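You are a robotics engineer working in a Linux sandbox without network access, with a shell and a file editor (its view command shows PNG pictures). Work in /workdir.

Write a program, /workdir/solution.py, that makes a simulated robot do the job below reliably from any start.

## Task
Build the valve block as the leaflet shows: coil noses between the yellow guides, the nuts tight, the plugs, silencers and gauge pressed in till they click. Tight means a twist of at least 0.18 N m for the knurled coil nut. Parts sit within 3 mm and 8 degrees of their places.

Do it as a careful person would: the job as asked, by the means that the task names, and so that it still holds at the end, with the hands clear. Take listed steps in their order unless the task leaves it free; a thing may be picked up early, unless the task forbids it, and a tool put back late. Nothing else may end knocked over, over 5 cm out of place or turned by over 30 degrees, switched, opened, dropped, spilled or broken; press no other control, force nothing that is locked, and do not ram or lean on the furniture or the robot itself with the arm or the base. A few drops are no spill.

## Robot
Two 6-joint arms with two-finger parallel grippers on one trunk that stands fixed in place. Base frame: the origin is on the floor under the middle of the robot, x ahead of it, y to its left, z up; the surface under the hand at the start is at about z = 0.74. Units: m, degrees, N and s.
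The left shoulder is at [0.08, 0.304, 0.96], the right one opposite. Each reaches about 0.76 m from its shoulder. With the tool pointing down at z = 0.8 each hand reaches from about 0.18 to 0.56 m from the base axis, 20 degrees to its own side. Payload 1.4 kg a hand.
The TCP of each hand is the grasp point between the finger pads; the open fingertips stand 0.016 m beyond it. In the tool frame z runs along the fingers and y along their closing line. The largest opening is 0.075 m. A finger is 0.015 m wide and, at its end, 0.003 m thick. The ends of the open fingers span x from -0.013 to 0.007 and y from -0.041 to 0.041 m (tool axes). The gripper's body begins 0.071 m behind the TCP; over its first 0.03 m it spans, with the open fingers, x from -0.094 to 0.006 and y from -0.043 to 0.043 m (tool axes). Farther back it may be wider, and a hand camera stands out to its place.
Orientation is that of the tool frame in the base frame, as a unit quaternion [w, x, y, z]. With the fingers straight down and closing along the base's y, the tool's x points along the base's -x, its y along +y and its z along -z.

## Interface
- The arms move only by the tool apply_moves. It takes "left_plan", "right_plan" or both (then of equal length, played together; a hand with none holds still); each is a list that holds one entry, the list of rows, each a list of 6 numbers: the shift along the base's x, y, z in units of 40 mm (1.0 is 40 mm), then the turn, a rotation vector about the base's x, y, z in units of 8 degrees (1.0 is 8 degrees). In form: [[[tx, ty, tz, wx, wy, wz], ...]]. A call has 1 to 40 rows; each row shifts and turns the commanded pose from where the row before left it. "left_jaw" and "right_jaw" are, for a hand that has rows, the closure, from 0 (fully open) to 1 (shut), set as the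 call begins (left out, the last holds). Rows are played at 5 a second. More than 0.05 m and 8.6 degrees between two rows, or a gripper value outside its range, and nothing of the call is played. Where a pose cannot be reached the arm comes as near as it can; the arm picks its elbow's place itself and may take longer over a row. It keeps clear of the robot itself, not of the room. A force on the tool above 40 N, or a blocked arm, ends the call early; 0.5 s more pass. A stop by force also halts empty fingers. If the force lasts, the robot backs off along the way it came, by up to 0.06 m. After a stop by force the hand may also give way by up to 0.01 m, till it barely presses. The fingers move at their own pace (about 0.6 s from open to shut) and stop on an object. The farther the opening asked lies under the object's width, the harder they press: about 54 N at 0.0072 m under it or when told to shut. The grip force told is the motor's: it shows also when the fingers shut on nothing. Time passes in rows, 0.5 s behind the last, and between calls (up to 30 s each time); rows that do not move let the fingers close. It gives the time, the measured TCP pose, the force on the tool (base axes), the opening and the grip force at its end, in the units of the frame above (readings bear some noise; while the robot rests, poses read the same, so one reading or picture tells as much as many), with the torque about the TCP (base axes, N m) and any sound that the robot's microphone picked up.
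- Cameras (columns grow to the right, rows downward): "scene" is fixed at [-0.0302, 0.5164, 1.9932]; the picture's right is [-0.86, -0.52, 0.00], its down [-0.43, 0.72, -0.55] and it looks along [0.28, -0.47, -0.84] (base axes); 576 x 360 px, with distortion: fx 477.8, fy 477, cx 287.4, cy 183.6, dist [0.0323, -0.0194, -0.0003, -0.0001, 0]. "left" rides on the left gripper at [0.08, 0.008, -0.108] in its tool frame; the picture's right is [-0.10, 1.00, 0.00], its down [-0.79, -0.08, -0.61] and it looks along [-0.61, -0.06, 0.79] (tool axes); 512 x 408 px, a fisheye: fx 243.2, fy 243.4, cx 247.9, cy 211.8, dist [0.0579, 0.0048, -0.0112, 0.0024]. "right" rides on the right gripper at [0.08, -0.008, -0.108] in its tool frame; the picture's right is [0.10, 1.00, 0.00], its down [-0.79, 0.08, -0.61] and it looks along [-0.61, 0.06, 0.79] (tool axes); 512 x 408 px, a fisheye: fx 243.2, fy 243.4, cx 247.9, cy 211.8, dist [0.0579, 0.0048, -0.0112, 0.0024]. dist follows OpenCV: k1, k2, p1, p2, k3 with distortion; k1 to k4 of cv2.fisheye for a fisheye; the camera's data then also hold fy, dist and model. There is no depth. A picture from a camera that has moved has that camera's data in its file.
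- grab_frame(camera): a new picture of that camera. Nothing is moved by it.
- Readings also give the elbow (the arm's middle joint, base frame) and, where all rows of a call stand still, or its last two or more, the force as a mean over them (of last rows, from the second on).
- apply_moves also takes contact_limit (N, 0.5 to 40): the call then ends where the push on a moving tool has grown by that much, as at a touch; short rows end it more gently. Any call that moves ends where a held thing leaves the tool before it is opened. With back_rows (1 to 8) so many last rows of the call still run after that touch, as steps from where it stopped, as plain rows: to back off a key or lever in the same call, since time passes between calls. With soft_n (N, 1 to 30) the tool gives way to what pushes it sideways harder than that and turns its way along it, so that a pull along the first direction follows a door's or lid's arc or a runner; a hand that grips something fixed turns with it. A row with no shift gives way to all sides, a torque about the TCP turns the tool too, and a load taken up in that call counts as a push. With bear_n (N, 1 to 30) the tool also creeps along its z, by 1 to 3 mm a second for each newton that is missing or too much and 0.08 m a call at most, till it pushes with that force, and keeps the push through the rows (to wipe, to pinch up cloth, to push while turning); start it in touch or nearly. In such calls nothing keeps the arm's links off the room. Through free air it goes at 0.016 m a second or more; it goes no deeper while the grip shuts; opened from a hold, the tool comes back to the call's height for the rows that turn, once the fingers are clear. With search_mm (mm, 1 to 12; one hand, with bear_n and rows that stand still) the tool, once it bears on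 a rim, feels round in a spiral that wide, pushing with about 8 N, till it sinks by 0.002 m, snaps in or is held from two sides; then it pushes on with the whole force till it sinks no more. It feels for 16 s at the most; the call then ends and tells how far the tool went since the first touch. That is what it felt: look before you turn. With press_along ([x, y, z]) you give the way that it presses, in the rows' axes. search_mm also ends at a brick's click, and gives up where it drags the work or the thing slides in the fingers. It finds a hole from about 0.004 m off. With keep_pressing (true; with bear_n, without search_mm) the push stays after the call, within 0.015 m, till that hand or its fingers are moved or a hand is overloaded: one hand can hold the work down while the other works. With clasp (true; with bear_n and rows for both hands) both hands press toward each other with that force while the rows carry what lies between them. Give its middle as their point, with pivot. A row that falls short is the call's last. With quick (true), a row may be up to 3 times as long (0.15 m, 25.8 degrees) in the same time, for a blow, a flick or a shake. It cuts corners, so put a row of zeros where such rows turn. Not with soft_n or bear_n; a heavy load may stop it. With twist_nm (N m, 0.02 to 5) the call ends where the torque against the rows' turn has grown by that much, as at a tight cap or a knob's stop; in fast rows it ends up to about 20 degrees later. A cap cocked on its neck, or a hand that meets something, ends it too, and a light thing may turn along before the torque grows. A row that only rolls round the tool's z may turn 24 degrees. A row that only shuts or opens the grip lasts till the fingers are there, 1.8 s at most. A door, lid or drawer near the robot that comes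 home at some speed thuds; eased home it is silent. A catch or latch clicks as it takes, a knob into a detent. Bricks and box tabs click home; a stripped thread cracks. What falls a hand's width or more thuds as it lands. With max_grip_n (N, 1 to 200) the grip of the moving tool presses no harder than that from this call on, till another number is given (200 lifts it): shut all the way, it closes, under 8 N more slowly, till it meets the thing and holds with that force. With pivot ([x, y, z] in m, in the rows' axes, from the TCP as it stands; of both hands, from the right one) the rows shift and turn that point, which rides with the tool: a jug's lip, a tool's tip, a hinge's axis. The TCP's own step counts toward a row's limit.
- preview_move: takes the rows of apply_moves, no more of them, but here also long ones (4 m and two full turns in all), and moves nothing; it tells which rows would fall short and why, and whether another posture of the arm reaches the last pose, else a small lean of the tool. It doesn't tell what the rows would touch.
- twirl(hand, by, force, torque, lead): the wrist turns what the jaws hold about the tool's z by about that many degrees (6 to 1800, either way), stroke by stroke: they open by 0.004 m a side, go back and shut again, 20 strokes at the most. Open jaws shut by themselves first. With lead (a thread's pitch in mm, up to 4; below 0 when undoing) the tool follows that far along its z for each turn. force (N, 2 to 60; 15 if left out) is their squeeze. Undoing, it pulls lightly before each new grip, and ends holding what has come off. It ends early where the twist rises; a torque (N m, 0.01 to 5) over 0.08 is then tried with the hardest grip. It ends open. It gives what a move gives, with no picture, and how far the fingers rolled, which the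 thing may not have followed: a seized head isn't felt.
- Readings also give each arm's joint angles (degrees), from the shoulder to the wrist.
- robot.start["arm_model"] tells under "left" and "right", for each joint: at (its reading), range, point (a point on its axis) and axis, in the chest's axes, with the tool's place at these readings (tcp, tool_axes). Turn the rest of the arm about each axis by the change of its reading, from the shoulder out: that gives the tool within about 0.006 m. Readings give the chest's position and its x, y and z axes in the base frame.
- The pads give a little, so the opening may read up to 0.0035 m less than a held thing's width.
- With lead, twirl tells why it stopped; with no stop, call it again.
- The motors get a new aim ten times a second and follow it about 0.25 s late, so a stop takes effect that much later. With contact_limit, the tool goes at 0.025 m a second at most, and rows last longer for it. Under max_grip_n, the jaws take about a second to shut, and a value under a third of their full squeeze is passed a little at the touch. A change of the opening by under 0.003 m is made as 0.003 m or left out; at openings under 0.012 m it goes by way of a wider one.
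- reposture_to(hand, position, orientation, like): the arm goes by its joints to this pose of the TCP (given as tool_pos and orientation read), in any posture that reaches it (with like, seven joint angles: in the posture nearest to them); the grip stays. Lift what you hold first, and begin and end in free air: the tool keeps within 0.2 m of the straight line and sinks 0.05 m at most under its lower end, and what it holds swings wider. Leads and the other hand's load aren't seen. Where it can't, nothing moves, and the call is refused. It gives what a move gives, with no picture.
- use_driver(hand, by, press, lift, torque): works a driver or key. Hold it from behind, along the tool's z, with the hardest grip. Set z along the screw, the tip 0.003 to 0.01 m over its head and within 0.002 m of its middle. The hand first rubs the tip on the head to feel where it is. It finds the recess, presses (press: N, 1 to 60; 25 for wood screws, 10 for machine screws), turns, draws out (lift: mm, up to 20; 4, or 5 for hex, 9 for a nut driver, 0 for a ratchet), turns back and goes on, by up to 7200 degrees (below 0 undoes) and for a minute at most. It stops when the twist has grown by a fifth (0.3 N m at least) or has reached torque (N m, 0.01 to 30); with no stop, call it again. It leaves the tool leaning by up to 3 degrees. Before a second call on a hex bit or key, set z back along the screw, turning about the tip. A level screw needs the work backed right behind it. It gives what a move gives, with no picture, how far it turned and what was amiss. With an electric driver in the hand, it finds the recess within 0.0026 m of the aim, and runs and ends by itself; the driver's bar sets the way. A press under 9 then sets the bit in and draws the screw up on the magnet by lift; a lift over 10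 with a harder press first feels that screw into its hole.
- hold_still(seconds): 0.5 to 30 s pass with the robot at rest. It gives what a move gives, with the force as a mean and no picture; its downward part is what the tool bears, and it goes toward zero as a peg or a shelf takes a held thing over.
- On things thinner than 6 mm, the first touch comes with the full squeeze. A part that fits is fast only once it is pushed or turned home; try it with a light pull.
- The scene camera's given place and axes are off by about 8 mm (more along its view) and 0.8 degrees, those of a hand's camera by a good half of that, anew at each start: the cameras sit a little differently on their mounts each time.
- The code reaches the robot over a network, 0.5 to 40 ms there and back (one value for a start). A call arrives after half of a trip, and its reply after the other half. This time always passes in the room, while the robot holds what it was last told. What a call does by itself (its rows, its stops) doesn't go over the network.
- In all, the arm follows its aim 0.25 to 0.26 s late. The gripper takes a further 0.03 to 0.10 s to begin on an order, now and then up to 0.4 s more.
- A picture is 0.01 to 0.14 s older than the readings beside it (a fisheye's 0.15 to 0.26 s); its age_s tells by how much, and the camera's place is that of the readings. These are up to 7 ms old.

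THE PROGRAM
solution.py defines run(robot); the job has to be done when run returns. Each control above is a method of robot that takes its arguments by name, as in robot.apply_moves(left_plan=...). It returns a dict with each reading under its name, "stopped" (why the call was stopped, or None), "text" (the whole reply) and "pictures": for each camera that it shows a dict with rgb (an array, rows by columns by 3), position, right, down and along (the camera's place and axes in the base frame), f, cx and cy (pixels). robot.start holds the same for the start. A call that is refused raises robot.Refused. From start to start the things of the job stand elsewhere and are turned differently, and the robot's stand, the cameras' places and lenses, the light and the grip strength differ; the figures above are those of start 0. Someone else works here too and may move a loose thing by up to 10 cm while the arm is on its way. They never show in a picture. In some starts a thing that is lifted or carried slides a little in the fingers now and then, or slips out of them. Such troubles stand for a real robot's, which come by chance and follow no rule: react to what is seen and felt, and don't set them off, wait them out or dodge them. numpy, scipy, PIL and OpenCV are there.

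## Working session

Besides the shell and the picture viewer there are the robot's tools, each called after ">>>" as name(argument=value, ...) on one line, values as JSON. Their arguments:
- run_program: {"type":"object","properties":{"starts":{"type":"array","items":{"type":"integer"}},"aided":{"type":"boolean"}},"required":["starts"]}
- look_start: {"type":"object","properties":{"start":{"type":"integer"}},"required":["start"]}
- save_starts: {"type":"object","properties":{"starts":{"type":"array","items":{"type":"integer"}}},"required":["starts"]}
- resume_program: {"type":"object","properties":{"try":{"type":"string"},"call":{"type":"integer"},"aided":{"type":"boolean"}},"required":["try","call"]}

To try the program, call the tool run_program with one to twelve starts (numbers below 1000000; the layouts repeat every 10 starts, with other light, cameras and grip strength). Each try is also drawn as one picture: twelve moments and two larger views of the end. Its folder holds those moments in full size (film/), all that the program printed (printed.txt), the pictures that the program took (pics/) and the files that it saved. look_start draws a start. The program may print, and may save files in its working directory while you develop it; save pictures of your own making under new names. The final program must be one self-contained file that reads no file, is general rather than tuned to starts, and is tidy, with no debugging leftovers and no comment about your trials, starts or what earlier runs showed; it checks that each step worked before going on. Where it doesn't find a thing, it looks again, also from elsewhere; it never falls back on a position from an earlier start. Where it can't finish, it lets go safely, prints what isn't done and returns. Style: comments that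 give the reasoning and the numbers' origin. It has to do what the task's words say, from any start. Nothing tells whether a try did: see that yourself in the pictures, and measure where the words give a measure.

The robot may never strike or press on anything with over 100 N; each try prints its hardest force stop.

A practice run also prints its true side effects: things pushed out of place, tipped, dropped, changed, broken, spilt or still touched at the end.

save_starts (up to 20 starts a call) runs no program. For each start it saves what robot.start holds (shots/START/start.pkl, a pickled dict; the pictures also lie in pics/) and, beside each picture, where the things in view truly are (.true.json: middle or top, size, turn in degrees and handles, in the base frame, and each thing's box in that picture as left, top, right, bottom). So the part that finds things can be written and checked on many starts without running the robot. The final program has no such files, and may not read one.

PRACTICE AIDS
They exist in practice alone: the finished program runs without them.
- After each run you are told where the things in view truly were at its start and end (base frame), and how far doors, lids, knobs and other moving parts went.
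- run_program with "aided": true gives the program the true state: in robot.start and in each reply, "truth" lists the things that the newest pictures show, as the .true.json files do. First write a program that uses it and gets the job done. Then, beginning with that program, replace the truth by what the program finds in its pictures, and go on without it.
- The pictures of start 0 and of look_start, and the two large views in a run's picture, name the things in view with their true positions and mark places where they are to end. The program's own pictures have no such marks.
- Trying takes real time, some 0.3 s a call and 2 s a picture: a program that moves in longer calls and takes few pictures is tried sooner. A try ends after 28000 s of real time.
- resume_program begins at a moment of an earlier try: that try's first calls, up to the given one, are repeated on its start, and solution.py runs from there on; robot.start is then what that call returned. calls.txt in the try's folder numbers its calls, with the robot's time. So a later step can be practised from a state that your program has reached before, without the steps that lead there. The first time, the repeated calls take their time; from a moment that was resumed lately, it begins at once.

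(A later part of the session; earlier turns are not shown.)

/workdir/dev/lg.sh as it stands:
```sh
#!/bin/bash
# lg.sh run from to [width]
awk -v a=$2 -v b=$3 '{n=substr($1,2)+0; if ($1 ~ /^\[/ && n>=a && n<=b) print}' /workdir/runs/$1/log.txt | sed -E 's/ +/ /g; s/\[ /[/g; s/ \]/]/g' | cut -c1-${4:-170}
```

```bash
cd /workdir && for r in 13 15 17; do echo "=== $r"; grep -hE "STROKE|RUN|GRIP|STEP|TW |TR |TROUBLE|crack" runs/012_start$r/log.txt | sed -E 's/^\[[0-9 ]+\] +//; s/ +/ /g; s/\[.*\]//; s/the commanded pose.*//; s/lag [-0-9.]+ //; s/\.0,/,/; s/0\.8(4[0-9]?)\)/\1)/; s/hand /h/; s/STEP [0-9.]+ //; s/RUN True g [0-9.]+/R/; s/total [0-9]+ //; s/\.000000[0-9]*//' | tr '\n' ';' | sed 's/GRIP/\nGRIP/g; s/STROKE/\nSTROKE/g'; echo; done
```

```text
=== 13

STROKE 19 tilt 29.99999999999999;R w 25.4 25.0 turn 144 M 0.04 (-7, 47);R w 24.7 24.7 turn 144 M -0.00 (-150, 46);R w 24.7 24.7 turn 144 M 0.02 (65, 46);R w 24.8 24.8 turn 144 M 0.06 (-81, 45);R w 25.0 25.0 turn 144 M 0.01 (134, 45);R w 25.0 25.0 turn 144 M 0.04 (-7, 44);R w 24.7 24.7 turn 144 M 0.02 (-150, 44);R w 24.8 24.7 turn 144 M 0.07 (64, 43);R w 24.8 24.8 turn 143 M 0.07 (-81, 43);R w 25.0 25.0 turn 144 M 0.16 (135, 42);R w 25.0 24.8 turn 144 M -0.01 (-8, 42);R w 24.8 24.7 turn 144 M 0.04 (-149, 41);R w 24.8 24.7 turn 144 M 0.08 (65, 41);R w 25.0 24.7 turn 144 M 0.06 (-81, 4);R w 25.0 25.0 turn 143 M 0.06 (136, 4);RUN False g 23.5 w 24.7 24.7 turn 24 M 0.04 (121, 4);
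GRIP 200 50.5 24.8 (125, 4);h1.0 M 0.04 w 24.8 (124, 4) ;
GRIP 10 8.9 25.6 (124, 4);h2.2 M 0.07 w 25.6 ;h5.4 M -0.06 w 25.6 ;h8.8 M 0.13 w 25.4 ;h11.6 M 0.05 w 25.0 ;h14.4 M 0.13 w 25.0 ;h17.1 M 0.14 w 25.0 ;h20.4 M 0.10 w 25.4 ;
GRIP 20 18.7 25.0 (122, 4);h2.2 M 0.11 w 25.0 ;h5.3 M 0.10 w 25.0 ;h8.5 M 0.05 w 24.8 ;h11.8 M 0.02 w 24.7 ;h14.1 M 0.05 w 24.5 ;h16.5 M 0.12 w 24.5 ;h19.3 M 0.18 w 24.5 ;
GRIP 30 26.9 24.8 (121, 4);h1.8 M 0.16 w 25.0 ;h4.9 M 0.15 w 24.8 ;h8.2 M 0.11 w 24.8 ;h11.0 M 0.04 w 24.7 ;h13.8 M 0.13 w 24.5 ;h16.3 M 0.09 w 24.3 ;h19.2 M 0.28 w 24.3 ;
GRIP 200 50.8 24.7 (119, 4);h1.9 M 0.16 w 24.7 (117, 4) ;h4.6 M 0.23 w 24.7 (115, 4) ;h6.9 M 0.29 w 24.7 (113, 4) ;h9.4 M 0.36 w 24.7 (110, 4) ;h12.1 M 0.38 w 24.7 (108, 4) ;h15.2 M 0.40 w 24.8 (107, 4) ;h17.9 M 0.37 w 24.8 (107, 4) ;h21.9 M 0.26 w 24.7 (107, 4) ;h24.7 M 0.25 w 24.5 (107, 4) ;h27.4 M 0.29 w 24.3 (107, 4) ;h31.0 M 0.28 w 24.1 (107, 4) ;h33.2 M 0.32 w 24.1 (106, 4) ;h35.4 M 0.49 w 24.3 (106, 4) ;h38.1 M 0.54 w 24.5 (104, 4) ;h41.0 M 0.63 w 24.5 (102, 4) ;h43.9 M 0.60 w 24.7 (102, 4) ;h47.1 M 0.57 w 24.7 (102, 4) ;h50.5 M 0.48 w 24.8 (101, 4) ;h53.6 M 0.44 w 24.7 (101, 4) ;h57.1 M 0.41 w 24.7 (101, 4) ;h60.5 M 0.37 w 24.5 (101, 4) ;h63.9 M 0.25 w 24.3 (101, 4) ;
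STROKE 30 tilt 4.999999999999992;R w 25.0 24.7 turn 231 M 0.04 (-23, 47);R w 25.0 25.0 turn 232 M 0.03 (106, 46);R w 24.8 24.7 turn 231 M 0.03 (-120, 45);R w 24.8 24.7 turn 232 M 0.04 (4, 44);R w 25.0 25.0 turn 231 M 0.07 (133, 43);R w 29.2 24.7 turn 231 M 0.08 (-88, 43);R w 25.2 25.0 turn 231 M 0.04 (38, 42);R w 29.2 24.8 turn 230 M 0.02 (-179, 41);RUN False g 25.3 w 29.3 29.2 turn 7 M 0.05 (-179, 41);RUN False g 24.4 w 29.2 29.3 turn 6 M -0.06 (-179, 41);RUN False g 24.1 w 29.2 29.3 turn 7 M 0.04 (-179, 41);R w 25.2 24.8 turn 231 M 0.06 (-53, 4);RUN False g 24.1 w 25.2 24.7 turn 117 M 0.01 (-155, 4);
GRIP 200 51.1 24.7 (-155, 4);TW 0.15 False h0.3 (-155, 4);
GRIP 200 50.9 24.7 (-155, 4);TW 0.2 False h0.3 (-156, 4);
GRIP 200 51.1 24.7 (-156, 4);TW 0.3 False h3.4 (-159, 4);
GRIP 200 51.2 29.0 (-161, 4);TW 0.3 False h-0.1 (-161, 4);
GRIP 200 51.4 28.8 (-161, 4);TW 0.3 False h-0.0 (-161, 4);
GRIP 200 50.9 24.3 (-161, 4);TW 0.45 False h5.6 (-167, 4);
GRIP 200 50.7 28.8 (-167, 4);TW 0.45 False h0.3 (-167, 4);
GRIP 200 50.5 29.0 (-167, 4);TW 0.6 False h13.5 (-171, 4);
=== 15

STROKE 13 tilt 50.0;R w 25.0 24.6 turn 95 M 0.14 (-177, 47);R w 25.0 25.0 turn 95 M 0.02 (89, 47);R w 25.4 25.4 turn 95 M 0.04 (-8, 46);R w 25.0 25.0 turn 95 M 0.01 (-103, 46);R w 25.4 25.0 turn 95 M -0.03 (160, 46);R w 25.0 24.6 turn 95 M 0.09 (65, 45);R w 25.0 24.6 turn 95 M 0.27 (-29, 45);R w 25.0 25.0 turn 95 M 0.01 (-124, 45);R w 25.4 25.4 turn 95 M 0.06 (140, 44);R w 25.0 25.0 turn 95 M 0.05 (43, 44);R w 25.0 24.6 turn 95 M 0.03 (-53, 44);R w 24.6 24.6 turn 95 M 0.07 (-147, 43);R w 25.0 25.0 turn 95 M 0.08 (119, 43);R w 25.7 25.0 turn 95 M 0.21 (24, 43);R w 25.4 25.4 turn 95 M 0.04 (-71, 42);R w 25.0 25.0 turn 95 M 0.06 (-167, 42);R w 26.1 24.6 turn 95 M 0.08 (95, 42);R w 25.0 24.6 turn 95 M 0.07 (2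, 41);RUN False g 21.3 w 29.6 24.6 turn 7 M 0.06 (5, 41);R w 25.0 24.6 turn 95 M 0.04 (-90, 41);R w 25.0 25.0 turn 96 M 0.10 (174, 41);R w 25.0 25.0 turn 95 M 0.02 (79, 4);R w 25.4 25.0 turn 95 M 0.20 (-17, 4);RUN False g 20.4 w 25.0 24.6 turn 14 M 0.03 (-33, 4);
GRIP 200 60.0 32.0 (-33, 4);h0.4 M 0.69 w 32.0 (-33, 4) ;
GRIP 10 8.6 32.4 (-33, 4);TROUBLE stopped in row 3 (left hand): the held thing left the tool; ;
STROKE 13 tilt 50.0;RUN False g 22.4 w 25.4 25.0 turn 3 M 0.04 (-29, 4);
GRIP 200 60.4 24.2 (-29, 4);TW 0.15 False h12.0 (-41, 4);
GRIP 200 60.3 24.6 (-41, 4);TW 0.2 False h0.3 (-41, 4);
GRIP 200 59.4 24.6 (-41, 4);TW 0.3 False h0.4 (-41, 4);
GRIP 200 59.7 24.6 (-41, 4);TW 0.3 False h0.4 (-41, 4);
GRIP 200 60.2 24.6 (-41, 4);TW 0.3 False h0.3 (-41, 4);
GRIP 200 59.6 24.6 (-41, 4);TW 0.45 False h0.6 (-41, 4);
GRIP 200 60.2 24.6 (-41, 4);TW 0.45 False h0.5 (-42, 4);
GRIP 200 60.1 24.6 (-42, 4);TW 0.6 False h3.1 (-44, 4);
STROKE 18 tilt 25;R w 25.4 25.4 turn 136 M 0.06 (-97, 47);R w 24.6 24.6 turn 136 M 0.08 (127, 46);R w 25.0 25.0 turn 136 M -0.01 (-8, 46);R w 24.6 24.6 turn 135 M 0.10 (-143, 45);R w 25.0 25.0 turn 136 M 0.08 (82, 45);R w 24.6 24.6 turn 136 M 0.07 (-54, 45);R w 25.4 25.4 turn 135 M 0.01 (171, 44);R w 24.6 24.6 turn 136 M 0.05 (36, 44);R w 25.4 25.0 turn 135 M 0.08 (-99, 43);R w 25.0 24.6 turn 136 M 0.05 (126, 43);R w 25.0 25.0 turn 135 M 0.01 (-10, 42);R w 25.0 24.6 turn 136 M 0.03 (-145, 42);R w 25.4 25.0 turn 136 M -0.01 (79, 41);R w 24.6 24.6 turn 136 M 0.02 (-56, 41);R w 25.7 25.0 turn 135 M 0.06 (168, 4);RUN False g 21.2 w 25.0 24.6 turn 121 M -0.01 (50, 4);
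GRIP 200 59.9 24.6 (51, 4);TW 0.15 False h0.6 (50, 4);
GRIP 200 59.9 24.6 (50, 4);TW 0.2 False h1.2 (49, 4);
GRIP 200 60.1 24.6 (48, 4);TW 0.3 False h5.5 (43, 4);
GRIP 200 59.8 24.2 (43, 4);TW 0.3 False h0.6 (43, 4);
GRIP 200 59.9 24.2 (43, 4);TW 0.3 False h0.9 (43, 4);
GRIP 200 60.4 24.2 (43, 4);TW 0.45 False h3.6 (40, 4);
GRIP 200 59.9 24.2 (40, 4);TW 0.45 False h2.6 (39, 4);
GRIP 200 60.0 24.2 (39, 4);TW 0.6 False h7.6 (36, 4);
=== 17

STROKE 13 tilt 45.0;R w 25.0 25.0 turn 96 M 0.11 (165, 47);R w 24.7 24.7 turn 95 M 0.06 (72, 47);R w 25.0 24.7 turn 95 M 0.12 (-21, 46);R w 25.0 25.0 turn 95 M 0.08 (-114, 46);R w 25.1 25.0 turn 95 M 0.12 (152, 46);R w 25.1 25.0 turn 95 M 0.09 (58, 45);R w 25.0 25.0 turn 96 M 0.08 (-38, 45);R w 24.6 24.4 turn 96 M 0.10 (-137, 45);R w 24.7 24.4 turn 96 M 0.09 (128, 44);R w 25.0 24.8 turn 95 M 0.16 (34, 44);R w 25.1 25.0 turn 96 M 0.08 (-63, 44);R w 25.0 25.0 turn 96 M 0.13 (-159, 43);R w 25.0 24.7 turn 96 M 0.09 (104, 43);R w 24.7 24.6 turn 95 M 0.11 (10, 43);R w 24.7 24.6 turn 95 M 0.11 (-83, 42);R w 25.0 25.0 turn 95 M 0.02 (-177, 42);R w 25.1 25.0 turn 96 M 0.11 (89, 42);R w 25.0 25.0 turn 96 M 0.10 (-7, 41);R w 24.6 24.4 turn 95 M 0.09 (-105, 41);R w 24.7 24.6 turn 95 M 0.10 (161, 41);R w 25.0 24.6 turn 95 M -0.02 (69, 4);R w 25.0 24.7 turn 95 M -0.06 (-24, 4);RUN False g 15.3 w 25.4 24.7 turn 51 M 0.01 (-68, 4);
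GRIP 200 51.1 25.0 (-68, 4);h1.4 M 0.19 w 25.0 (-70, 4) ;h3.4 M 0.08 w 25.0 (-72, 4) ;h4.6 M 0.17 w 25.0 (-73, 4) ;
GRIP 10 7.1 25.4 (-73, 4);h2.2 M 0.06 w 25.4 ;h5.2 M 0.11 w 25.5 ;h8.3 M 0.10 w 25.4 ;h11.1 M 0.06 w 25.4 ;h14.5 M 0.05 w 25.4 ;h17.5 M 0.02 w 25.0 ;h20.3 M 0.11 w 24.8 ;
GRIP 20 17.4 25.0 (-73, 4);h2.0 M 0.13 w 25.1 ;h5.2 M 0.14 w 25.2 ;h8.0 M 0.11 w 25.1 ;h11.5 M 0.14 w 25.0 ;h14.5 M 0.02 w 24.8 ;h17.7 M -0.01 w 24.6 ;h20.1 M 0.09 w 24.4 ;
GRIP 30 27.2 25.0 (-73, 4);h1.9 M 0.17 w 25.0 ;h4.7 M 0.20 w 25.0 ;
GRIP 200 50.9 24.4 (-77, 4);h1.8 M 0.20 w 24.4 (-78, 4) ;h4.1 M 0.25 w 24.4 (-81, 4) ;h6.9 M 0.29 w 24.4 (-84, 4) ;h9.6 M 0.36 w 24.4 (-86, 4) ;h12.4 M 0.38 w 24.4 (-89, 4) ;h15.0 M 0.51 w 24.4 (-91, 4) ;h17.8 M 0.52 w 24.7 (-92, 4) ;h21.1 M 0.44 w 24.8 (-92, 4) ;h24.0 M 0.45 w 24.8 (-92, 4) ;h27.3 M 0.40 w 24.8 (-93, 4) ;h30.3 M 0.37 w 24.7 (-93, 4) ;h33.9 M 0.29 w 24.6 (-93, 4) ;h37.2 M 0.21 w 24.3 (-93, 4) ;h40.0 M 0.30 w 24.1 (-93, 4) ;h42.5 M 0.36 w 24.1 (-93, 4) ;h44.9 M 0.48 w 24.3 (-93, 4) ;h47.5 M 0.51 w 24.4 (-94, 4) ;h50.2 M 0.53 w 24.6 (-94, 4) ;h53.6 M 0.53 w 24.7 (-94, 4) ;h56.7 M 0.52 w 24.8 (-94, 4) ;h60.1 M 0.26 w 24.8 (-95, 4) ;h63.2 M 0.37 w 24.7 (-95, 4) ;
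STROKE 21 tilt 14.999999999999995;R w 25.1 25.0 turn 159 M 0.01 (-127, 47);R w 25.0 25.0 turn 159 M 0.03 (73, 46);R w 24.7 24.6 turn 160 M 0.08 (-88, 46);R w 25.0 24.7 turn 160 M 0.14 (114, 45);R w 25.0 25.0 turn 159 M 0.14 (-45, 45);R w 24.7 24.6 turn 160 M 0.08 (154, 44);R w 25.0 24.6 turn 160 M -0.01 (-2, 44);R w 25.0 25.0 turn 159 M 0.09 (-159, 43);R w 25.0 25.0 turn 159 M 0.04 (41, 42);R w 24.6 24.6 turn 160 M 0.06 (-119, 42);R w 25.0 24.7 turn 159 M 0.07 (84, 41);R w 25.0 25.0 turn 159 M 0.03 (-75, 41);R w 24.7 24.6 turn 159 M 0.05 (123, 4);RUN False g 24.6 w 24.8 24.4 turn 100 M -0.03 (29, 4);
GRIP 200 51.0 24.3 (29, 4);TW 0.15 False h1.0 (28, 4);
GRIP 200 51.2 24.3 (28, 4);TW 0.2 False h1.6 (27, 4);
GRIP 200 51.2 24.4 (27, 4);TW 0.3 False h9.0 (23, 4);
GRIP 200 51.7 24.6 (23, 4);TW 0.3 False h0.9 (22, 4);
GRIP 200 51.0 24.6 (23, 4);TW 0.3 False h0.6 (22, 4);
GRIP 200 51.2 24.7 (22, 4);TW 0.45 False h14.9 (17, 4);
GRIP 200 50.9 24.8 (17, 4);TW 0.45 False h0.4 (17, 4);
GRIP 200 51.0 24.8 (17, 4);TW 0.6 False h22.3 (11, 4);
```

```bash
cd /workdir && grep -n "STROKE" runs/012_start10/log.txt; awk '/STROKE 30/{f=1} f' runs/012_start10/log.txt | grep -E "play|RUN|look" | head -48 | sed -E 's/ +/ /g; s/\[ /[/g; s/ \]/]/g' | cut -c1-130;  grep -E "TROUBLE the coil" -B32 runs/012_start10/log.txt | sed -E 's/ +/ /g; s/\[ /[/g; s/ \]/]/g' | cut -c1-190
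```

```text
178:[126 287] STROKE 33 tilt 15.00000000000007
426:[291 578] STROKE 30 tilt 0.0
[292 585] play r 31 tool [508.5 -158.9 880.1] F [-1.7 -0.8 -0.3] M [5. 1. 2.] w 36.4
[293 585] look fi0.66/108 ma0.82/1078 seen 1 sh-1.00 tool [507.5 -156.6 880.4] ERR [0.4 0. -3.1] tilt 0 TRUE [-0.4 -0. 6.8] yaw 24
[294 588] play r 7 tool [507.2 -158.4 857.6] F [-0.7 0.4 1.1] M [0. 5. -3.] w 36.4
[295 589] play r 1 tool [506.8 -158.4 856.9] F [-1.6 -1.5 -1.1] M [-5. -2. 3.] w 24.7
[296 596] play r 30 tool [507.4 -159.3 856.1] F [2. 1.4 2.5] M [-9. -19. 1.] w 24.7
[297 596] RUN True g 20.8 w 24.7 24.7 turn 231 total 231 lag 0.51 M 0.01 (159.0, 0.847)
[298 596] play r 1 tool [506.2 -158.1 855.5] F [-6.9 -2.2 -1.1] M [6. -8. -6.] w 36.6
[299 603] play r 30 tool [505.7 -160. 851.2] F [-1. 0.3 -0.6] M [-2. -1. -2.] w 36.6
[300 604] play r 1 tool [505.1 -157.8 849.7] F [-7.3 -3.1 -0.3] M [-2. -7. 5.] w 25.2
[301 615] play r 30 tool [507. -159.1 850.1] F [1.4 0.6 -0.3] M [0. -1. 7.] w 25.0
[302 615] RUN True g 26.1 w 25.2 25.0 turn 231 total 463 lag 0.46 M 0.07 (-72.0, 0.846)
[303 616] play r 1 tool [506.9 -159.1 849.6] F [-1.3 -0.3 -0.6] M [-3. 2. 1.] w 37.1
[304 622] play r 30 tool [506.5 -159.3 851.6] F [4.9 1.4 -0.1] M [-3. 5. -7.] w 37.1
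[305 624] play r 1 tool [507.3 -159.5 851.8] F [6.1 2.8 -0.9] M [-12. 3. -5.] w 25.0
[306 634] play r 30 tool [507. -158.4 851.] F [1.9 0.9 0.4] M [-3. 7. 0.] w 24.8
[307 634] RUN True g 26.2 w 25.0 24.8 turn 231 total 694 lag 0.36 M -0.00 (59.0, 0.845)
[308 635] play r 1 tool [507.9 -158.8 851.8] F [3.9 0.4 0.9] M [-5. 11. -3.] w 36.9
[309 641] play r 30 tool [506.2 -158.9 849.1] F [0.4 0.1 0.1] M [3. 1. -1.] w 36.9
[310 641] look fi0.79/95 ma0.82/1081 seen 1 sh-1.00 tool [505.8 -157.9 848.8] ERR [0.4 0. -1.1] tilt 0 TRUE [-0.4 -0. 4.8] yaw 52 
[311 643] play r 1 tool [502.3 -152. 846.9] F [-4. -0.8 -1.] M [5. -14. -13.] w 29.6
[313 645] play r 30 tool [505.1 -146.9 847.1] F [0. -0.1 0.1] M [2. -4. -2.] w 23.5
[314 645] RUN False g 22.4 w 29.6 23.5 turn 39 total 733 lag 0.08 M -0.02 (11.0, 0.845)
[315 646] play r 1 tool [505.1 -146.4 847.2] F [0.8 -0.4 0.4] M [0. -5. -1.] w 36.6
[316 648] play r 6 tool [505.3 -159.2 850.] F [1.3 0.1 -0.9] M [-1. 0. -6.] w 36.6
[317 649] play r 1 tool [505.8 -158.6 848.9] F [-3.6 -1.2 -0.6] M [2. -11. -6.] w 25.2
[318 660] play r 30 tool [506.8 -158. 849.3] F [0.5 0.9 0.4] M [-3. 13. 3.] w 25.2
[319 660] RUN True g 21.3 w 25.2 25.2 turn 232 total 964 lag 0.41 M 0.03 (140.0, 0.844)
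[320 662] play r 1 tool [507.1 -157.6 850.1] F [0.4 0. 0.1] M [-1. 1. 5.] w 36.2
[321 668] play r 30 tool [506.7 -159.2 849.5] F [2.7 0.9 0.1] M [-1. 0. -2.] w 36.2
[322 670] play r 1 tool [507. -157.3 851.2] F [8.2 3.3 1.2] M [-7. 26. 5.] w 24.8
[323 679] play r 30 tool [506.6 -157.9 850.1] F [2. 0.8 0.5] M [0. -10. 11.] w 24.7
[324 679] RUN True g 26.0 w 24.8 24.7 turn 231 total 1196 lag 0.35 M 0.11 (-87.0, 0.843)
[325 681] play r 1 tool [506.3 -158. 850.1] F [-0.8 -0.5 -0.5] M [-3. -3. -1.] w 36.7
[326 687] play r 30 tool [506.4 -157.9 849.1] F [-5.2 -2.9 -0.5] M [4. -9. 1.] w 36.7
[327 687] look fi0.89/80 ma0.82/1008 seen 1 sh-1.00 tool [507.2 -159.3 849.2] ERR [0.4 0. 0.9] tilt 0 TRUE [-0.4 -0. 2.8] yaw -94 
[328 689] play r 1 tool [507.7 -158.9 849.5] F [-3.4 -2.2 0.5] M [8. 1. 6.] w 24.8
[329 698] play r 30 tool [507.8 -158.1 849.6] F [4. 1.1 0.9] M [-6. 18. 5.] w 24.7
[330 698] RUN True g 26.6 w 24.8 24.7 turn 231 total 1427 lag 0.06 M 0.05 (40.0, 0.842)
[331 699] play r 1 tool [507.7 -158.1 849.5] F [-1.5 0.1 -0.1] M [1. -2. -3.] w 36.7
[332 706] play r 30 tool [507.3 -159.9 848.3] F [7.6 3.7 -0.3] M [-6. 9. -6.] w 36.7
[333 706] play r 1 tool [504.5 -156. 847.7] F [3.7 1.3 0.3] M [-10. 5. -25.] w 31.6
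[335 709] play r 30 tool [506.7 -149.2 847.6] F [-2.6 -1.3 -0.8] M [6. -26. 8.] w 23.5
[336 709] RUN False g 23.0 w 31.6 23.5 turn 40 total 1467 lag -0.13 M 0.11 (8.0, 0.842)
[337 710] play r 1 tool [506.5 -149.1 847.7] F [0. 0.1 0.5] M [2. 0. -1.] w 36.6
[338 712] play r 7 tool [505.9 -159.2 847.5] F [-4.6 -2.3 -1.2] M [5. -5. -6.] w 36.6
[339 714] play r 1 tool [505. -156.3 847.2] F [0. 1.4 0.7] M [-2. 6. -32.] w 32.1
[341 716] play r 30 tool [507.1 -151.7 847.5] F [-1.1 0.3 0.7] M [-1. -5. 5.] w 24.5
[342 716] RUN False g 24.1 w 32.1 24.5 turn 42 total 1509 lag 0.11 M 0.06 (-14.0, 0.842)
[28 77] look ma0.81/1362 seen 1 sh0.71 foot [-1.6 1.1 52.9] lean [0.4 0.5] yaw -0.0 ERR [0.8 2.8 -0.3] tilt 2 TRUE [-2.3 -1.5 53.3] yaw 0 grip [8.1 0.1 21.3]
[29 79] play r 6 foot [-1.2 -0. 44.] lean [0.3 0.6] yaw 0.0 F [-0.7 -0.6 -0.1] M [-3. 5. -8.] w 23.1
[30 79] look ma0.79/1361 seen 1 sh0.72 foot [-1. 0.4 44.2] lean [0.3 0.6] yaw 0.0 ERR [0.5 3.2 -0.] tilt 2 TRUE [-1.5 -2.7 44.3] yaw 0 grip [8.1 0.1 21.3]
[31 80] play r 2 foot [-0.8 0.7 39.6] lean [0.1 0.1] yaw -0.0 F [1.1 0.4 -0.8] M [-6. 3. -4.] w 23.1
[32 81] play r 2 foot [-0.1 -0.3 40.6] lean [-0.1 0.1] yaw -0.1 F [-1.6 -0.3 -1.1] M [0. 2. -3.] w 23.1
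[32 81] press [509. -164. 861.] 4
[33 84] play r 12 foot [0.3 -0.3 38.9] lean [-0.2 -0.3] yaw -0.2 F [-2. -0.3 3.2] M [3. -3. -1.] w 23.1
[34 84] look ma0.79/1359 seen 1 sh0.62 foot [0.2 2.2 38.9] lean [-0.1 -0.1] yaw -0.2 ERR [-0.2 6.1 -0.4] tilt 1 TRUE [0.4 -3.9 39.3] yaw 0 grip [6.2 0.3 23.4]
[35 86] play r 4 foot [-0.7 1.4 39.8] lean [0. -0.3] yaw -0.2 F [0.5 0.2 -0.1] M [0. -1. 1.] w 23.1
[36 87] play r 2 foot [1.3 0.5 44.] lean [-0.2 0.1] yaw 0.3 F [-2.3 0.6 -0.7] M [4. -4. -1.] w 23.1
[37 88] play r 2 foot [-0.1 -0.2 42.5] lean [0.2 0.2] yaw 0.0 F [0.4 0.4 0.] M [2. -1. 4.] w 23.1
[37 88] press [509. -167. 861.] 4
[38 91] play r 13 foot [-0.8 0.5 39.] lean [-0. -0.1] yaw 0.0 F [-3. -0.7 1.9] M [7. 1. 1.] w 23.1
[38 91] feel_in 8 4
[39 108] TEXT apply_moves the right tool went since the first touch: [-0.0003, -0.0008, -0.0013]
[40 109] press [508. -167. 863.] 4
[41 111] play r 10 foot [-0.1 1.8 39.2] lean [-4.7 -7.5] yaw -0.1 F [-1.8 0.8 1.1] M [7. -3. 4.] w 23.1
[42 111] look ma0.78/1268 seen 1 sh0.46 foot [0.4 -7.7 41.8] lean [-4.7 -8.6] yaw 0.0 ERR [0.2 -3.1 2.3] tilt 8 TRUE [-1. -6.8 38.3] yaw 0 grip [11.2 -0.2 15.1]
[43 115] play r 14 foot [-0.1 -1.1 42.2] lean [-0.1 -0.2] yaw 0.1 F [-1.3 -0.2 -0.3] M [5. -1. 0.] w 23.1
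[44 116] play r 2 foot [0.3 -0.1 41.9] lean [0.1 -0.1] yaw 0.2 F [-0.4 -0.1 -1.1] M [1. -6. 4.] w 23.1
[44 116] press [507. -158. 857.] 4
[45 119] play r 13 foot [-0.5 -1. 28.] lean [0.2 0.9] yaw 0.0 F [1.3 -0.2 -0.2] M [6. 3. 3.] w 23.1
[45 119] press [507. -158. 821.] 8
[46 123] play r 18 foot [-0.1 -1.1 2.8] lean [-0.2 -0.] yaw -0.2 F [-3.9 -1.3 3.8] M [6. 6. 5.] w 23.1
[46 123] press [507. -158. 821.] 8
[47 127] play r 14 foot [-0.5 -1.3 2.9] lean [0.3 0.1] yaw 3.3 F [-1.6 -0.1 1.7] M [5. 4. -19.] w 23.1
[47 127] press [507. -158. 821.] 8
[48 131] play r 17 foot [0.5 -0.9 2.9] lean [-0.5 0.1] yaw -2.5 F [1.1 -1.7 4.5] M [8. 12. 35.] w 23.1
[48 131] press [507. -158. 821.] 8
[49 135] play r 20 foot [-0.6 -1. 3.] lean [1.4 0.2] yaw 4.5 F [-1.4 0.1 2.9] M [5. -5. -79.] w 23.1
[49 135] press [507. -158. 821.] 8
[50 140] play r 22 foot [0.6 -1.2 3.6] lean [-1.7 0.7] yaw -4.0 F [-1. -3.5 2.6] M [9. 14. 95.] w 23.1
[50 140] TROUBLE the coil does not go down
```

```bash
cd /workdir && cat dev/sv.py dev/t24.py; dev/lg.sh 012_start10 18 28 200; python3 dev/sv.py 012_start10 2 4 crop=170,130,330,290 25 30 34 42
```

```text
from lib import *
import sys
def load(run): return pickle.load(open(f'/workdir/runs/{run}/snaps.pkl','rb'))
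def toview(e):
    v=View.__new__(View); v.focal,v.centre,v.dist=e['lens']; v.pose=e['cam']; v.rgb=cv2.imdecode(e['rgb'],1).astype(np.float32); v.image=v.rgb@OPPONENT.T.astype(np.float32)
    v.free=np.unpackbits(e['free']).reshape(v.rgb.shape[:2])>0; return v
def tobodies(e):
    out=[]
    for n,p,s in e['bodies']: b=Body(n,SHAPES[n],p); b.state=s; out.append(b)
    return out
def toworld(e):
    W=World(); B=tobodies(e); W.manifold=B[0]; W.leaflet=([b for b in B if b.name=='leaflet']+[None])[0]; W.holders=[b for b in B if 'holder' in b.name]; W.parts=[b for b in B if b.name in HOLDS]; return W
if __name__=='__main__':
    # sv.py run cols scale [crop=x0,y0,x1,y1] [raw] calls...
    S=load(sys.argv[1]); cols=int(sys.argv[2]); k=int(sys.argv[3]); crop=None; ims=[]; raw=False
    for a in sys.argv[4:]:
        if a.startswith('crop='): crop=list(map(int,a[5:].split(','))); continue
        if a=='raw': raw=not raw; continue
        e=min(S,key=lambda e:abs(e['n']-int(a))); B=tobodies(e)
        im=draw(toview(e),[] if raw else B,B,k=k,crop=crop).copy(); cv2.putText(im,str(e['n']),(4,16),0,0.6,(0,255,255),2); ims.append(im)
    mont(ims,cols,'/workdir/dev/m.png')
from sv import *
import sys
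HT=dict(plug=14,silencer=23,gauge=21,coil=15,nut=8)
def compare(run,only_held=True):
    S=load(run); M=None
    for e in S:
        man=[t for t in e['truth'] or [] if t['name']=='valve manifold']
        if man: M=upright(*(np.array(man[0]['centre'][:2])*1e3),740,man[0]['yaw']*DEG); break
    for e in S:
        B=tobodies(e); C=M@inverse(B[0].pose)
        for b in B:
            if b.state!='held' or not e['truth']: continue
            p=C@b.pose; c=carry(p,(0,-6.3*(b.name=='coil'),HT[b.name]))
            T=[t for t in e['truth'] if NM.get(t['name'])==b.name]
            if not T: continue
            t=min(T,key=lambda t:norm(np.array(t['centre'])*1e3-c)); d=c-np.array(t['centre'])*1e3
            tool=C@e['tool']; y=tool[:3,1]; ax=np.c_[np.cross(y,UP),y,UP]
            print(run[-2:],e['n'],b.name,'err(fwd,side,up)',(d@ax).round(1),'lean est',round(lean_of(p)/DEG,1),'true',t['tilt'],'tilt',round(np.degrees(np.arccos(-tool[2,2]))),'dist',round(norm(c[:2]-M[:2,3])))
if __name__=='__main__':
    for run in sys.argv[1:]: compare(run)
[18 57] look ho0.55/103 ma0.81/676 seen 0 sh-1.00 tool [514.7 -420.7 872.6] 
[18 57] stock ['ma', 'le', 'so', 'fi', 'co', 'co', 'co', 'nu', 'nu', 'nu', 'pl', 'pl', 'pl', 'si', 'si', 'ga']
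[18 57] build
[18 57] fit_part coil [508. -159. 803.]
[18 57] fetch coil [508. -159. 803.]
[18 57] take right coil w24 tilt35 [576. 34. 750.]
[19 66] play r 21 tool [571.8 30.9 823.2] F [-1.4 -1.6 0.4] M [-4. 3. 3.] w 35.0
[20 66] look so0.69/64 ma0.70/64 seen 6 sh0.92 tool [569.7 30. 821.3] ERR [4. -0. -0.] tilt 0 
[21 68] play r 10 tool [573.9 32.6 779.7] F [-0.8 0.3 0.6] M [-2. 3. 0.] w 35.0
[22 68] look so0.84/63 ma0.74/23 seen 2 sh-1.00 tool [574. 32.9 779.6] ERR [3.7 0.1 -0.] tilt 0 
[23 70] play r 2 tool [573.1 32. 772.8] F [-0.4 0.5 0.8] M [-4. -3. -6.] w 35.0
[24 70] play r 1 tool [573.2 32.4 773.5] F [7.1 5.7 1.3] M [6. -5. 1.] w 23.1
[25 70] look so0.80/69 ma0.76/21 seen 1 sh0.69 tool [572.9 32.1 772.3] ERR [4.8 -0.1 0.1] tilt 0 grip [8.1 0.1 21.3]
[26 72] play r 8 tool [568.4 29. 785.8] F [0.5 -0.4 -1.5] M [-1. -4. 0.] w 23.1
[26 72] insert right [508. -159. 803.]
[26 72] carry_to right [508. -159. 803.] 52.7
[27 77] play r 20 foot [-1.6 -0.2 51.9] lean [0.4 0.5] yaw -0.2 F [1.5 0.3 0.5] M [-3. 2. -1.] w 23.1
[28 77] look ma0.81/1362 seen 1 sh0.71 foot [-1.6 1.1 52.9] lean [0.4 0.5] yaw -0.0 ERR [0.8 2.8 -0.3] tilt 2 TRUE [-2.3 -1.5 53.3] yaw 0 grip [8.1 0.1 21.3]
```

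```bash
cd /workdir && cat src/20_vision.py
```

```text
# ---------------------------------------------------------------------------
# Pictures, and things modelled as boxes and upright cylinders.
# ---------------------------------------------------------------------------

# Measured in pictures balanced on the bench top: each material's colour (RGB) from above
# and as a wall, and the spread of its tones (see `tones`).
COLOURS = {
    "bench": ((108, 145, 176), (108, 145, 176), (0.22, 0.04, 0.02)),
    "alu": ((140, 145, 149), (71, 79, 83), (0.25, 0.04, 0.02)),
    "steel": ((102, 112, 116), (65, 72, 75), (0.3, 0.06, 0.02)),
    "plate": ((65, 70, 74), (37, 50, 62), (0.22, 0.04, 0.02)),
    "grey": ((110, 117, 125), (55, 64, 70), (0.22, 0.04, 0.02)),
    "black": ((48, 51, 54), (18, 21, 23), (0.22, 0.05, 0.02)),
    "hole": ((8, 8, 7), (8, 8, 7), (0.3, 0.35, 0.1)),
    "yellow": ((165, 141, 70), (76, 69, 32), (0.28, 0.2, 0.07)),
    "brass": ((120, 105, 55), (59, 53, 29), (0.28, 0.25, 0.08)),
    "blue": ((54, 84, 156), (16, 31, 62), (0.28, 0.2, 0.03)),
    "orange": ((192, 106, 51), (105, 58, 29), (0.22, 0.22, 0.06)),
    "white": ((198, 204, 206), (122, 132, 133), (0.22, 0.04, 0.02)),
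    "label": ((130, 135, 138), (71, 77, 80), (0.3, 0.04, 0.02)),
    "lamp": ((185, 173, 127), (185, 173, 127), (0.25, 0.2, 0.05)),
}
MATERIALS = list(COLOURS)
PALETTE, WALL_PALETTE, TONE_SPREAD = (np.array(column, float) for column in zip(*COLOURS.values()))
# Brightness and two colour differences; colour edges are the most telling ones.
OPPONENT = np.array([[0.33, 0.34, 0.33], [0.8, 0.0, -0.8], [-0.5, 1.0, -0.5]])
QUARTER_TURN = np.array([[0.0, 1.0], [-1.0, 0.0]])


class View:
    """One picture with its lens; `pose` is the camera's place in the world."""

    def __init__(self, picture, gain=None):
        self.focal = np.array([picture["f"], picture["fy"]])
        self.centre = np.array([picture["cx"], picture["cy"]])
        self.dist = np.array(picture["dist"], float)
        self.pose = pose(1000 * np.array(picture["position"]), Rotation.from_matrix(
            np.c_[picture["right"], picture["down"], picture["along"]]).as_matrix())
        rgb = picture["rgb"].astype(np.float32)
        rows, columns = np.indices(rgb.shape[:2])
        # The fisheye's corners are black beyond this radius.
        self.free = np.hypot(columns - self.centre[0], rows - self.centre[1]) < 276
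        self.gain = self._balance(rgb) if gain is None else gain
        self.rgb = cv2.GaussianBlur(rgb, (0, 0), 0.6) * self.gain
        self.image = self.rgb @ OPPONENT.T.astype(np.float32)

    def _balance(self, rgb):
        """Gains that give the bench, the largest bluish area, its standard colour."""
        pixels = cv2.blur(rgb, (5, 5))[::4, ::4][self.free[::4, ::4]] + 1
        blueness = np.log(pixels[:, 2] / pixels[:, 0])
        light = pixels[:, 2] > 0.5 * np.percentile(pixels[:, 2], 80)
        bench = pixels[light & (np.abs(blueness - np.percentile(blueness[light], 85)) < 0.12)]
        return (PALETTE[0] / np.median(bench[bench[:, 2] >= np.median(bench[:, 2])], axis=0)).astype(np.float32)

    def _bent(self, angle):
        k, square = self.dist, angle * angle
        return angle * (1 + square * (k[0] + square * (k[1] + square * (k[2] + square * k[3]))))

    def project_local(self, points):
        radius = np.maximum(np.hypot(points[..., 0], points[..., 1]), 1e-9)
        angle = np.minimum(np.arctan2(radius, points[..., 2]), 1.4)
        return points[..., :2] * (self._bent(angle) / radius)[..., None] * self.focal + self.centre

    def project(self, points):
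        return self.project_local(carry(inverse(self.pose), points))

    def rays(self, pixels):
        """World directions of these pixels."""
        flat = (np.asarray(pixels, float) - self.centre) / self.focal
        radius = np.maximum(norm(flat), 1e-9)
        angles = np.linspace(0, 1.4, 400)
        angle = np.interp(radius, self._bent(angles), angles)
        local = np.concatenate([flat * (np.sin(angle) / radius)[..., None], np.cos(angle)[..., None]], -1)
        return local @ self.pose[:3, :3].T

    def on_level(self, pixels, height):
        rays = self.rays(pixels)
        eye = self.pose[:3, 3]
        return eye + rays * ((height - eye[2]) / np.minimum(rays[..., 2], -0.02))[..., None]

    def sees(self, pixels):
        """Whether these pixels lie in the picture and are not hidden by the hand."""
        u, v = np.rint(pixels[..., 0]).astype(int), np.rint(pixels[..., 1]).astype(int)
        rows, columns = self.free.shape
        inside = (u >= 2) & (u < columns - 2) & (v >= 2) & (v < rows - 2)
        return inside & self.free[np.clip(v, 0, rows - 1), np.clip(u, 0, columns - 1)]

    def sample(self, pixels, image=None):
        image = self.image if image is None else image
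        flat = pixels.reshape(-1, 2).astype(np.float32)
        # cv2.remap wants a map with short sides.
        grid = np.resize(flat, (len(flat) // 1024 + 1, 1024, 2))
        values = cv2.remap(image, grid, None, cv2.INTER_LINEAR, borderMode=cv2.BORDER_REPLICATE)
        return values.reshape(-1, *image.shape[2:])[:len(flat)].reshape(*pixels.shape[:-1], *image.shape[2:])


def box(x, y, z, material):
    return (False, (x[0], y[0], z[0]), (x[1], y[1], z[1]), material)


def slab(x, y, half_x, half_y, z, material):
    return box((x - half_x, x + half_x), (y - half_y, y + half_y), z, material)


def rod(x, y, radius, z, material):
    return (True, (x - radius, y - radius, z[0]), (x + radius, y + radius, z[1]), material)


def mark(height):
    """The z range of a flat marking, such as the mouth of a bore."""
    return (height - 0.05, height + 0.05)


class Shape:
    """A union of boxes and upright cylinders."""

    def __init__(self, solids):
        self.round = np.array([s[0] for s in solids])
        self.low = np.array([s[1] for s in solids], float)
        self.high = np.array([s[2] for s in solids], float)
        self.material = np.array([MATERIALS.index(s[3]) for s in solids])
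        self.middle, self.half = (self.low + self.high) / 2, (self.high - self.low) / 2
        self.height = self.high[:, 2].max()
        self.radius = np.where(self.round, norm(self.middle[:, :2]) + self.half[:, 0],
                               norm(np.abs(self.middle[:, :2]) + self.half[:, :2])).max()
        self.bound = np.hypot(self.radius, self.height / 2)
        self.corners = np.array(list(itertools.product(*zip(self.low.min(0), self.high.max(0)))))
        self._lay_edges()

    def _lay_edges(self):
        """Points along all edges, as (solid, place in its unit box, direction)."""
        rows = []
        for i, half in enumerate(self.half):
            thin = half < 0.2
            if self.round[i]:
                count = int(np.clip(half[0] * 3, 12, 40))
                for a in np.arange(count) * 2 * np.pi / count:
                    rows += [(i, np.cos(a), np.sin(a), z, -np.sin(a), np.cos(a), 0) for z in (1, -1)[:2 - thin[2]]]
                continue
            for axis in np.flatnonzero(~thin):
                b, c = (axis + 1) % 3, (axis + 2) % 3
                count = int(np.clip(half[axis] * 0.7, 2, 10) + half[axis] / 8)
                for sb in (1, -1)[:2 - thin[b]]:
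                    for sc in (1, -1)[:2 - thin[c]]:
                        for along in (np.arange(count) + 1) * 2 / (count + 1) - 1:
                            place = np.zeros(3)
                            place[[axis, b, c]] = along, sb, sc
                            rows.append((i, *place, *np.eye(3)[axis]))
        self._edges = np.array(rows, float)

    def edges(self, eye):
        """Edge points with their directions, the cylinders' outlines from `eye` included."""
        rows = [self._edges]
        for i in np.flatnonzero(self.round & (self.half[:, 2] > 1)):
            to_eye = eye[:2] - self.middle[i, :2]
            spread = np.arccos(min(self.half[i, 0] / max(norm(to_eye), 1e-6), 1))
            count = int(np.clip(self.half[i, 2] * 0.8, 1, 10))
            for a in np.arctan2(to_eye[1], to_eye[0]) + np.array([-spread, spread]):
                rows.append([(i, np.cos(a), np.sin(a), z, 0, 0, 1)
                             for z in (np.arange(count) + 1) * 2 / (count + 1) - 1])
        rows = np.vstack(rows)
        solid = rows[:, 0].astype(int)
        return self.middle[solid] + rows[:, 1:4] * self.half[solid], rows[:, 4:], solid

    def cast(self, eye, rays):
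        """Distance, material and surface normal where the rays first meet the shape."""
        rays = np.where(np.abs(rays) < 1e-9, 1e-9, rays)
        a, b = (self.low - eye)[None] / rays[:, None], (self.high - eye)[None] / rays[:, None]
        enter, leave = np.minimum(a, b), np.maximum(a, b)
        if self.round.any():
            offset = eye[:2] - self.middle[self.round, :2]
            flat = (rays[:, :2] ** 2).sum(1)[:, None]
            mid = -(rays[:, :2] @ offset.T) / flat
            square = mid ** 2 - ((offset ** 2).sum(1) - self.half[self.round, 0] ** 2) / flat
            chord = np.where(square > 0, np.sqrt(np.abs(square)), -1e6)
            enter[:, self.round, :2] = (mid - chord)[..., None]
            leave[:, self.round, :2] = (mid + chord)[..., None]
        near = np.maximum(np.maximum(enter[..., 0], enter[..., 1]), enter[..., 2])
        far = np.minimum(np.minimum(leave[..., 0], leave[..., 1]), leave[..., 2])
        near[(near > far) | (near < 0)] = np.inf
        solid, each = near.argmin(1), np.arange(len(rays))
        distance = near[each, solid]
        axis = enter[each, solid].argmax(1)
        normal = -np.eye(3)[axis] * np.sign(rays)
        wall = self.round[solid] & (axis < 2) & np.isfinite(distance)
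        normal[wall] = unit((eye + rays[wall] * distance[wall, None] - self.middle[solid[wall]]) * (1, 1, 0))
        return distance, self.material[solid], normal

    def depth(self, up):
        """How far the shape reaches below its origin when this direction of its own points up."""
        level = np.where(self.round, self.half[:, 0] * norm(up[:2]), self.half[:, :2] @ np.abs(up[:2]))
        return (level + self.half[:, 2] * abs(up[2]) - self.middle @ up).max()

    def clearance(self, points):
        """Distance from each point to the shape; below zero inside it."""
        offset = np.abs(points[:, None] - self.middle)
        gap = offset - self.half
        gap[:, self.round, 0] = norm(offset[:, self.round, :2]) - self.half[self.round, 0]
        gap[:, self.round, 1] = -1e3
        return (norm(np.maximum(gap, 0)) + np.minimum(gap.max(2), 0)).min(1)


class Body:
    """A shape at a place in the world."""

    def __init__(self, name, shape, place):
        self.name, self.shape, self.pose = name, shape, place
        self.state = "loose"

    @property
    def position(self):
        return self.pose[:3, 3]

    @property
    def middle(self):
        return carry(self.pose, UP * self.shape.height / 2)


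def cast(view, bodies, rays):
    """Distance, material, normal and body number that these rays from the camera meet."""
    eye = view.pose[:3, 3]
    distance = np.full(len(rays), np.inf)
    material, owner = np.zeros(len(rays), int), np.full(len(rays), -1)
    normal = np.tile(UP, (len(rays), 1))
    for number, body in enumerate(bodies):
        near = np.flatnonzero(norm(np.cross(rays, body.middle - eye)) < body.shape.bound)
        if not len(near):
            continue
        turn = body.pose[:3, :3]
        d, m, n = body.shape.cast((eye - body.position) @ turn, rays[near] @ turn)
        first = d < distance[near]
        hit = near[first]
        distance[hit], material[hit], normal[hit], owner[hit] = d[first], m[first], n[first] @ turn.T, number
    return distance, material, normal, owner


def shaded(material, normal):
    """Expected colour: the light comes from above, so walls are darker than tops."""
    up = np.clip(normal[:, 2:], 0, 1)
    return PALETTE[material] * up + WALL_PALETTE[material] * (1 - up)


def visible_edges(view, body, scene):
    """The body's edge points that the camera sees, each with the colour step expected across it."""
    eye = view.pose[:3, 3]
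    local, along, solid = body.shape.edges(carry(inverse(body.pose), eye))
    points = carry(body.pose, local)
    pixels = view.project(points)
    keep = np.flatnonzero(view.sees(pixels))
    keep = keep[cast(view, scene, unit(points[keep] - eye))[0] > norm(points[keep] - eye) - 0.4]
    local, along, solid, points, pixels = local[keep], along[keep], solid[keep], points[keep], pixels[keep]
    tangent = view.project(points + 0.5 * along @ body.pose[:3, :3].T) - pixels
    across = unit(tangent) @ QUARTER_TURN
    (d0, m0, n0, _), (d1, m1, n1, _) = (cast(view, scene, view.rays(pixels + s * across)) for s in (-1.3, 1.3))
    step = (shaded(m1, n1) - shaded(m0, n0)) @ OPPONENT.T
    # Where two flush faces of one material meet there is nothing to see.
    flush = (m0 == m1) & ((n0 * n1).sum(1) > 0.9) & (np.abs(np.minimum(d0, 1e4) - np.minimum(d1, 1e4)) < 8)
    keep = ~flush & (norm(tangent) > 0.12)
    # The sign of a step between like greys depends on the lamps, so it is left open.
    step[(m0 == m1) | (norm(step) < 35)] = 0
    return local[keep], along[keep], step[keep], solid[keep]


def seek_edges(view, pixels, across, step, reach):
    """How far each expected edge lies from its pixel, along `across`, and how clear it is (0 to 1)."""
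    offsets = np.arange(-np.ceil(reach) - 1.5, np.ceil(reach) + 1.6, 0.5)
    line = pixels[:, None] + offsets[:, None] * across[:, None]
    beside = across[:, None, ::-1] * (1, -1)
    profile = sum(view.sample(line + s * beside) for s in (-1, 0, 1)) / 3
    slope = profile[:, 4:] - profile[:, :-4]
    size = norm(slope)
    agree = (slope * unit(step)[:, None]).sum(2)
    score = np.where(norm(step)[:, None] > 0, np.maximum(agree, 0) ** 2 / (size + 1e-6), 0.6 * size)
    level = (profile[:, 4:, 0] + profile[:, :-4, 0]) / 2 + 40
    left, mid, right = score[:, :-2], score[:, 1:-1], score[:, 2:]
    clear = (mid / level[:, 1:-1]) * ((mid >= left) & (mid > right) & view.sees(line[:, 3:-3]))
    best = (np.sqrt(clear) * np.exp(-0.5 * (offsets[3:-3] / (0.8 * reach)) ** 2)).argmax(1)
    at = np.arange(len(best)), best
    fine = 0.25 * (left[at] - right[at]) / np.minimum(left[at] - 2 * mid[at] + right[at], -1e-6)
    return offsets[3:-3][best] + np.clip(fine, -0.3, 0.3), np.clip((clear[at] - 0.03) / 0.15, 0, 1)


def edge_terms(view, points, along, step, reach):
    """Pixel misses of world edge points, their clearness, and pixels per mm of motion."""
    pixels = view.project(points)
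    across = unit(view.project(points + 0.5 * along) - pixels) @ QUARTER_TURN
    miss, clear = seek_edges(view, pixels, across, step, reach)
    gain = np.stack([((view.project(points + 0.1 * e) - pixels) * across).sum(1) * 10 for e in np.eye(3)], 1)
    return miss, clear, gain


def best_shift(view, scene, bodies, reach):
    """The level shift of these bodies, within `reach`, at which their edges agree best with the picture."""
    edges = [visible_edges(view, body, scene) for body in bodies]
    points = np.vstack([carry(body.pose, edge[0]) for body, edge in zip(bodies, edges)])
    along = np.vstack([edge[1] @ body.pose[:3, :3].T for body, edge in zip(bodies, edges)])
    step = np.vstack([edge[2] for edge in edges])
    keep = np.flatnonzero(norm(step) > 0)
    keep = keep[::len(keep) // 400 + 1]
    points, along, step = points[keep], along[keep], unit(step[keep])
    across = 2.5 * unit(view.project(points + 0.5 * along) - view.project(points)) @ QUARTER_TURN
    grid = np.arange(-reach, reach + 1, 2.0)
    shifts = np.stack(np.meshgrid(grid, grid, [0]), -1).reshape(-1, 3)
    pixels = view.project(points + shifts[:, None])
    a, b = view.sample(pixels - across), view.sample(pixels + across)
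    agree = ((b - a) * step).sum(2) / ((a[..., 0] + b[..., 0]) / 2 + 40)
    score = (np.clip(agree, -0.1, 0.25) * view.sees(pixels)).sum(1)
    # Along a lone straight edge all shifts are equally good; the least is taken.
    return shifts[((score + 1) * (1 - 0.15 * norm(shifts) / reach)).argmax()]


def robust_step(rows, miss, clear, reach, prior, offset):
    """Least squares for the edge misses, with outliers weighted down and a Gaussian prior."""
    change = np.zeros(rows.shape[1])
    for width in np.geomspace(reach, max(0.3 * reach, 0.6), 5):
        # Neighbouring points share their errors, so each counts as one of 1 px.
        weight = clear / (1 + ((miss - rows @ change) / width) ** 2) ** 2
        information = rows.T @ (rows * weight[:, None])
        change = np.linalg.solve(information + prior, rows.T @ (weight * miss) - prior @ offset)
    return change, information


def spread(shift=(0, 0, 0), degrees=(0, 0, 0), axes=np.eye(3)):
    """The covariance of a pose with these deviations along and about the given axes."""
    both = block_diag(axes, axes)
    return both @ np.diag(np.r_[np.maximum(shift, 1e-3), np.maximum(degrees, 1e-3) * DEG] ** 2) @ both.T


FIXED = spread()


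def fit(view, scene, free, camera_covariance=None, reaches=(6, 4, 2.5, 1.5, 1.5)):
    """Move bodies, and the camera if it is given a covariance, till their edges match the picture.

    `free` maps each body to be matched to the covariance of its place, in its own axes.
    Gives each body's share of edge points that were found, the number that were looked
    for, and what the picture tells about the camera's place (an information matrix).
    """
    bodies = list(free)
    prior = block_diag(*(np.linalg.inv(covariance) for covariance in
                         (FIXED if camera_covariance is None else camera_covariance, *free.values())))
    offset = np.zeros(len(prior))
    for stage, reach in enumerate(reaches):
        if stage % 2 == 0:
            edges = [visible_edges(view, body, scene) for body in bodies]
        rows, misses, clears = [], [], []
        for number, (body, (local, along, step, _)) in enumerate(zip(bodies, edges)):
            points, turn = carry(body.pose, local), body.pose[:3, :3]
            miss, clear, gain = edge_terms(view, points, along @ turn.T, step, reach)
            row = np.zeros((len(miss), len(prior)))
            row[:, :6] = -np.c_[gain, np.cross(points - view.pose[:3, 3], gain)]
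            row[:, 6 * number + 6:6 * number + 12] = np.c_[gain @ turn, np.cross(local, gain @ turn)]
            rows.append(row), misses.append(miss), clears.append(clear)
        change, information = robust_step(np.vstack(rows), np.concatenate(misses), np.concatenate(clears),
                                          reach, prior, offset)
        offset += change
        view.pose = moved(view.pose, change[:6])
        for number, body in enumerate(bodies):
            body.pose = body.pose @ nudge(change[6 * number + 6:6 * number + 12])
    count = {body: len(miss) for body, miss in zip(bodies, misses)}
    share = {body: ((np.abs(miss - row @ change) < 0.9) & (clear > 0.15)).sum() / max(len(miss), 1)
             for body, row, miss, clear in zip(bodies, rows, misses, clears)}
    rest = information[6:, 6:] + prior[6:, 6:]
    return share, count, information[:6, :6] - information[:6, 6:] @ np.linalg.solve(rest, information[6:, :6])
```

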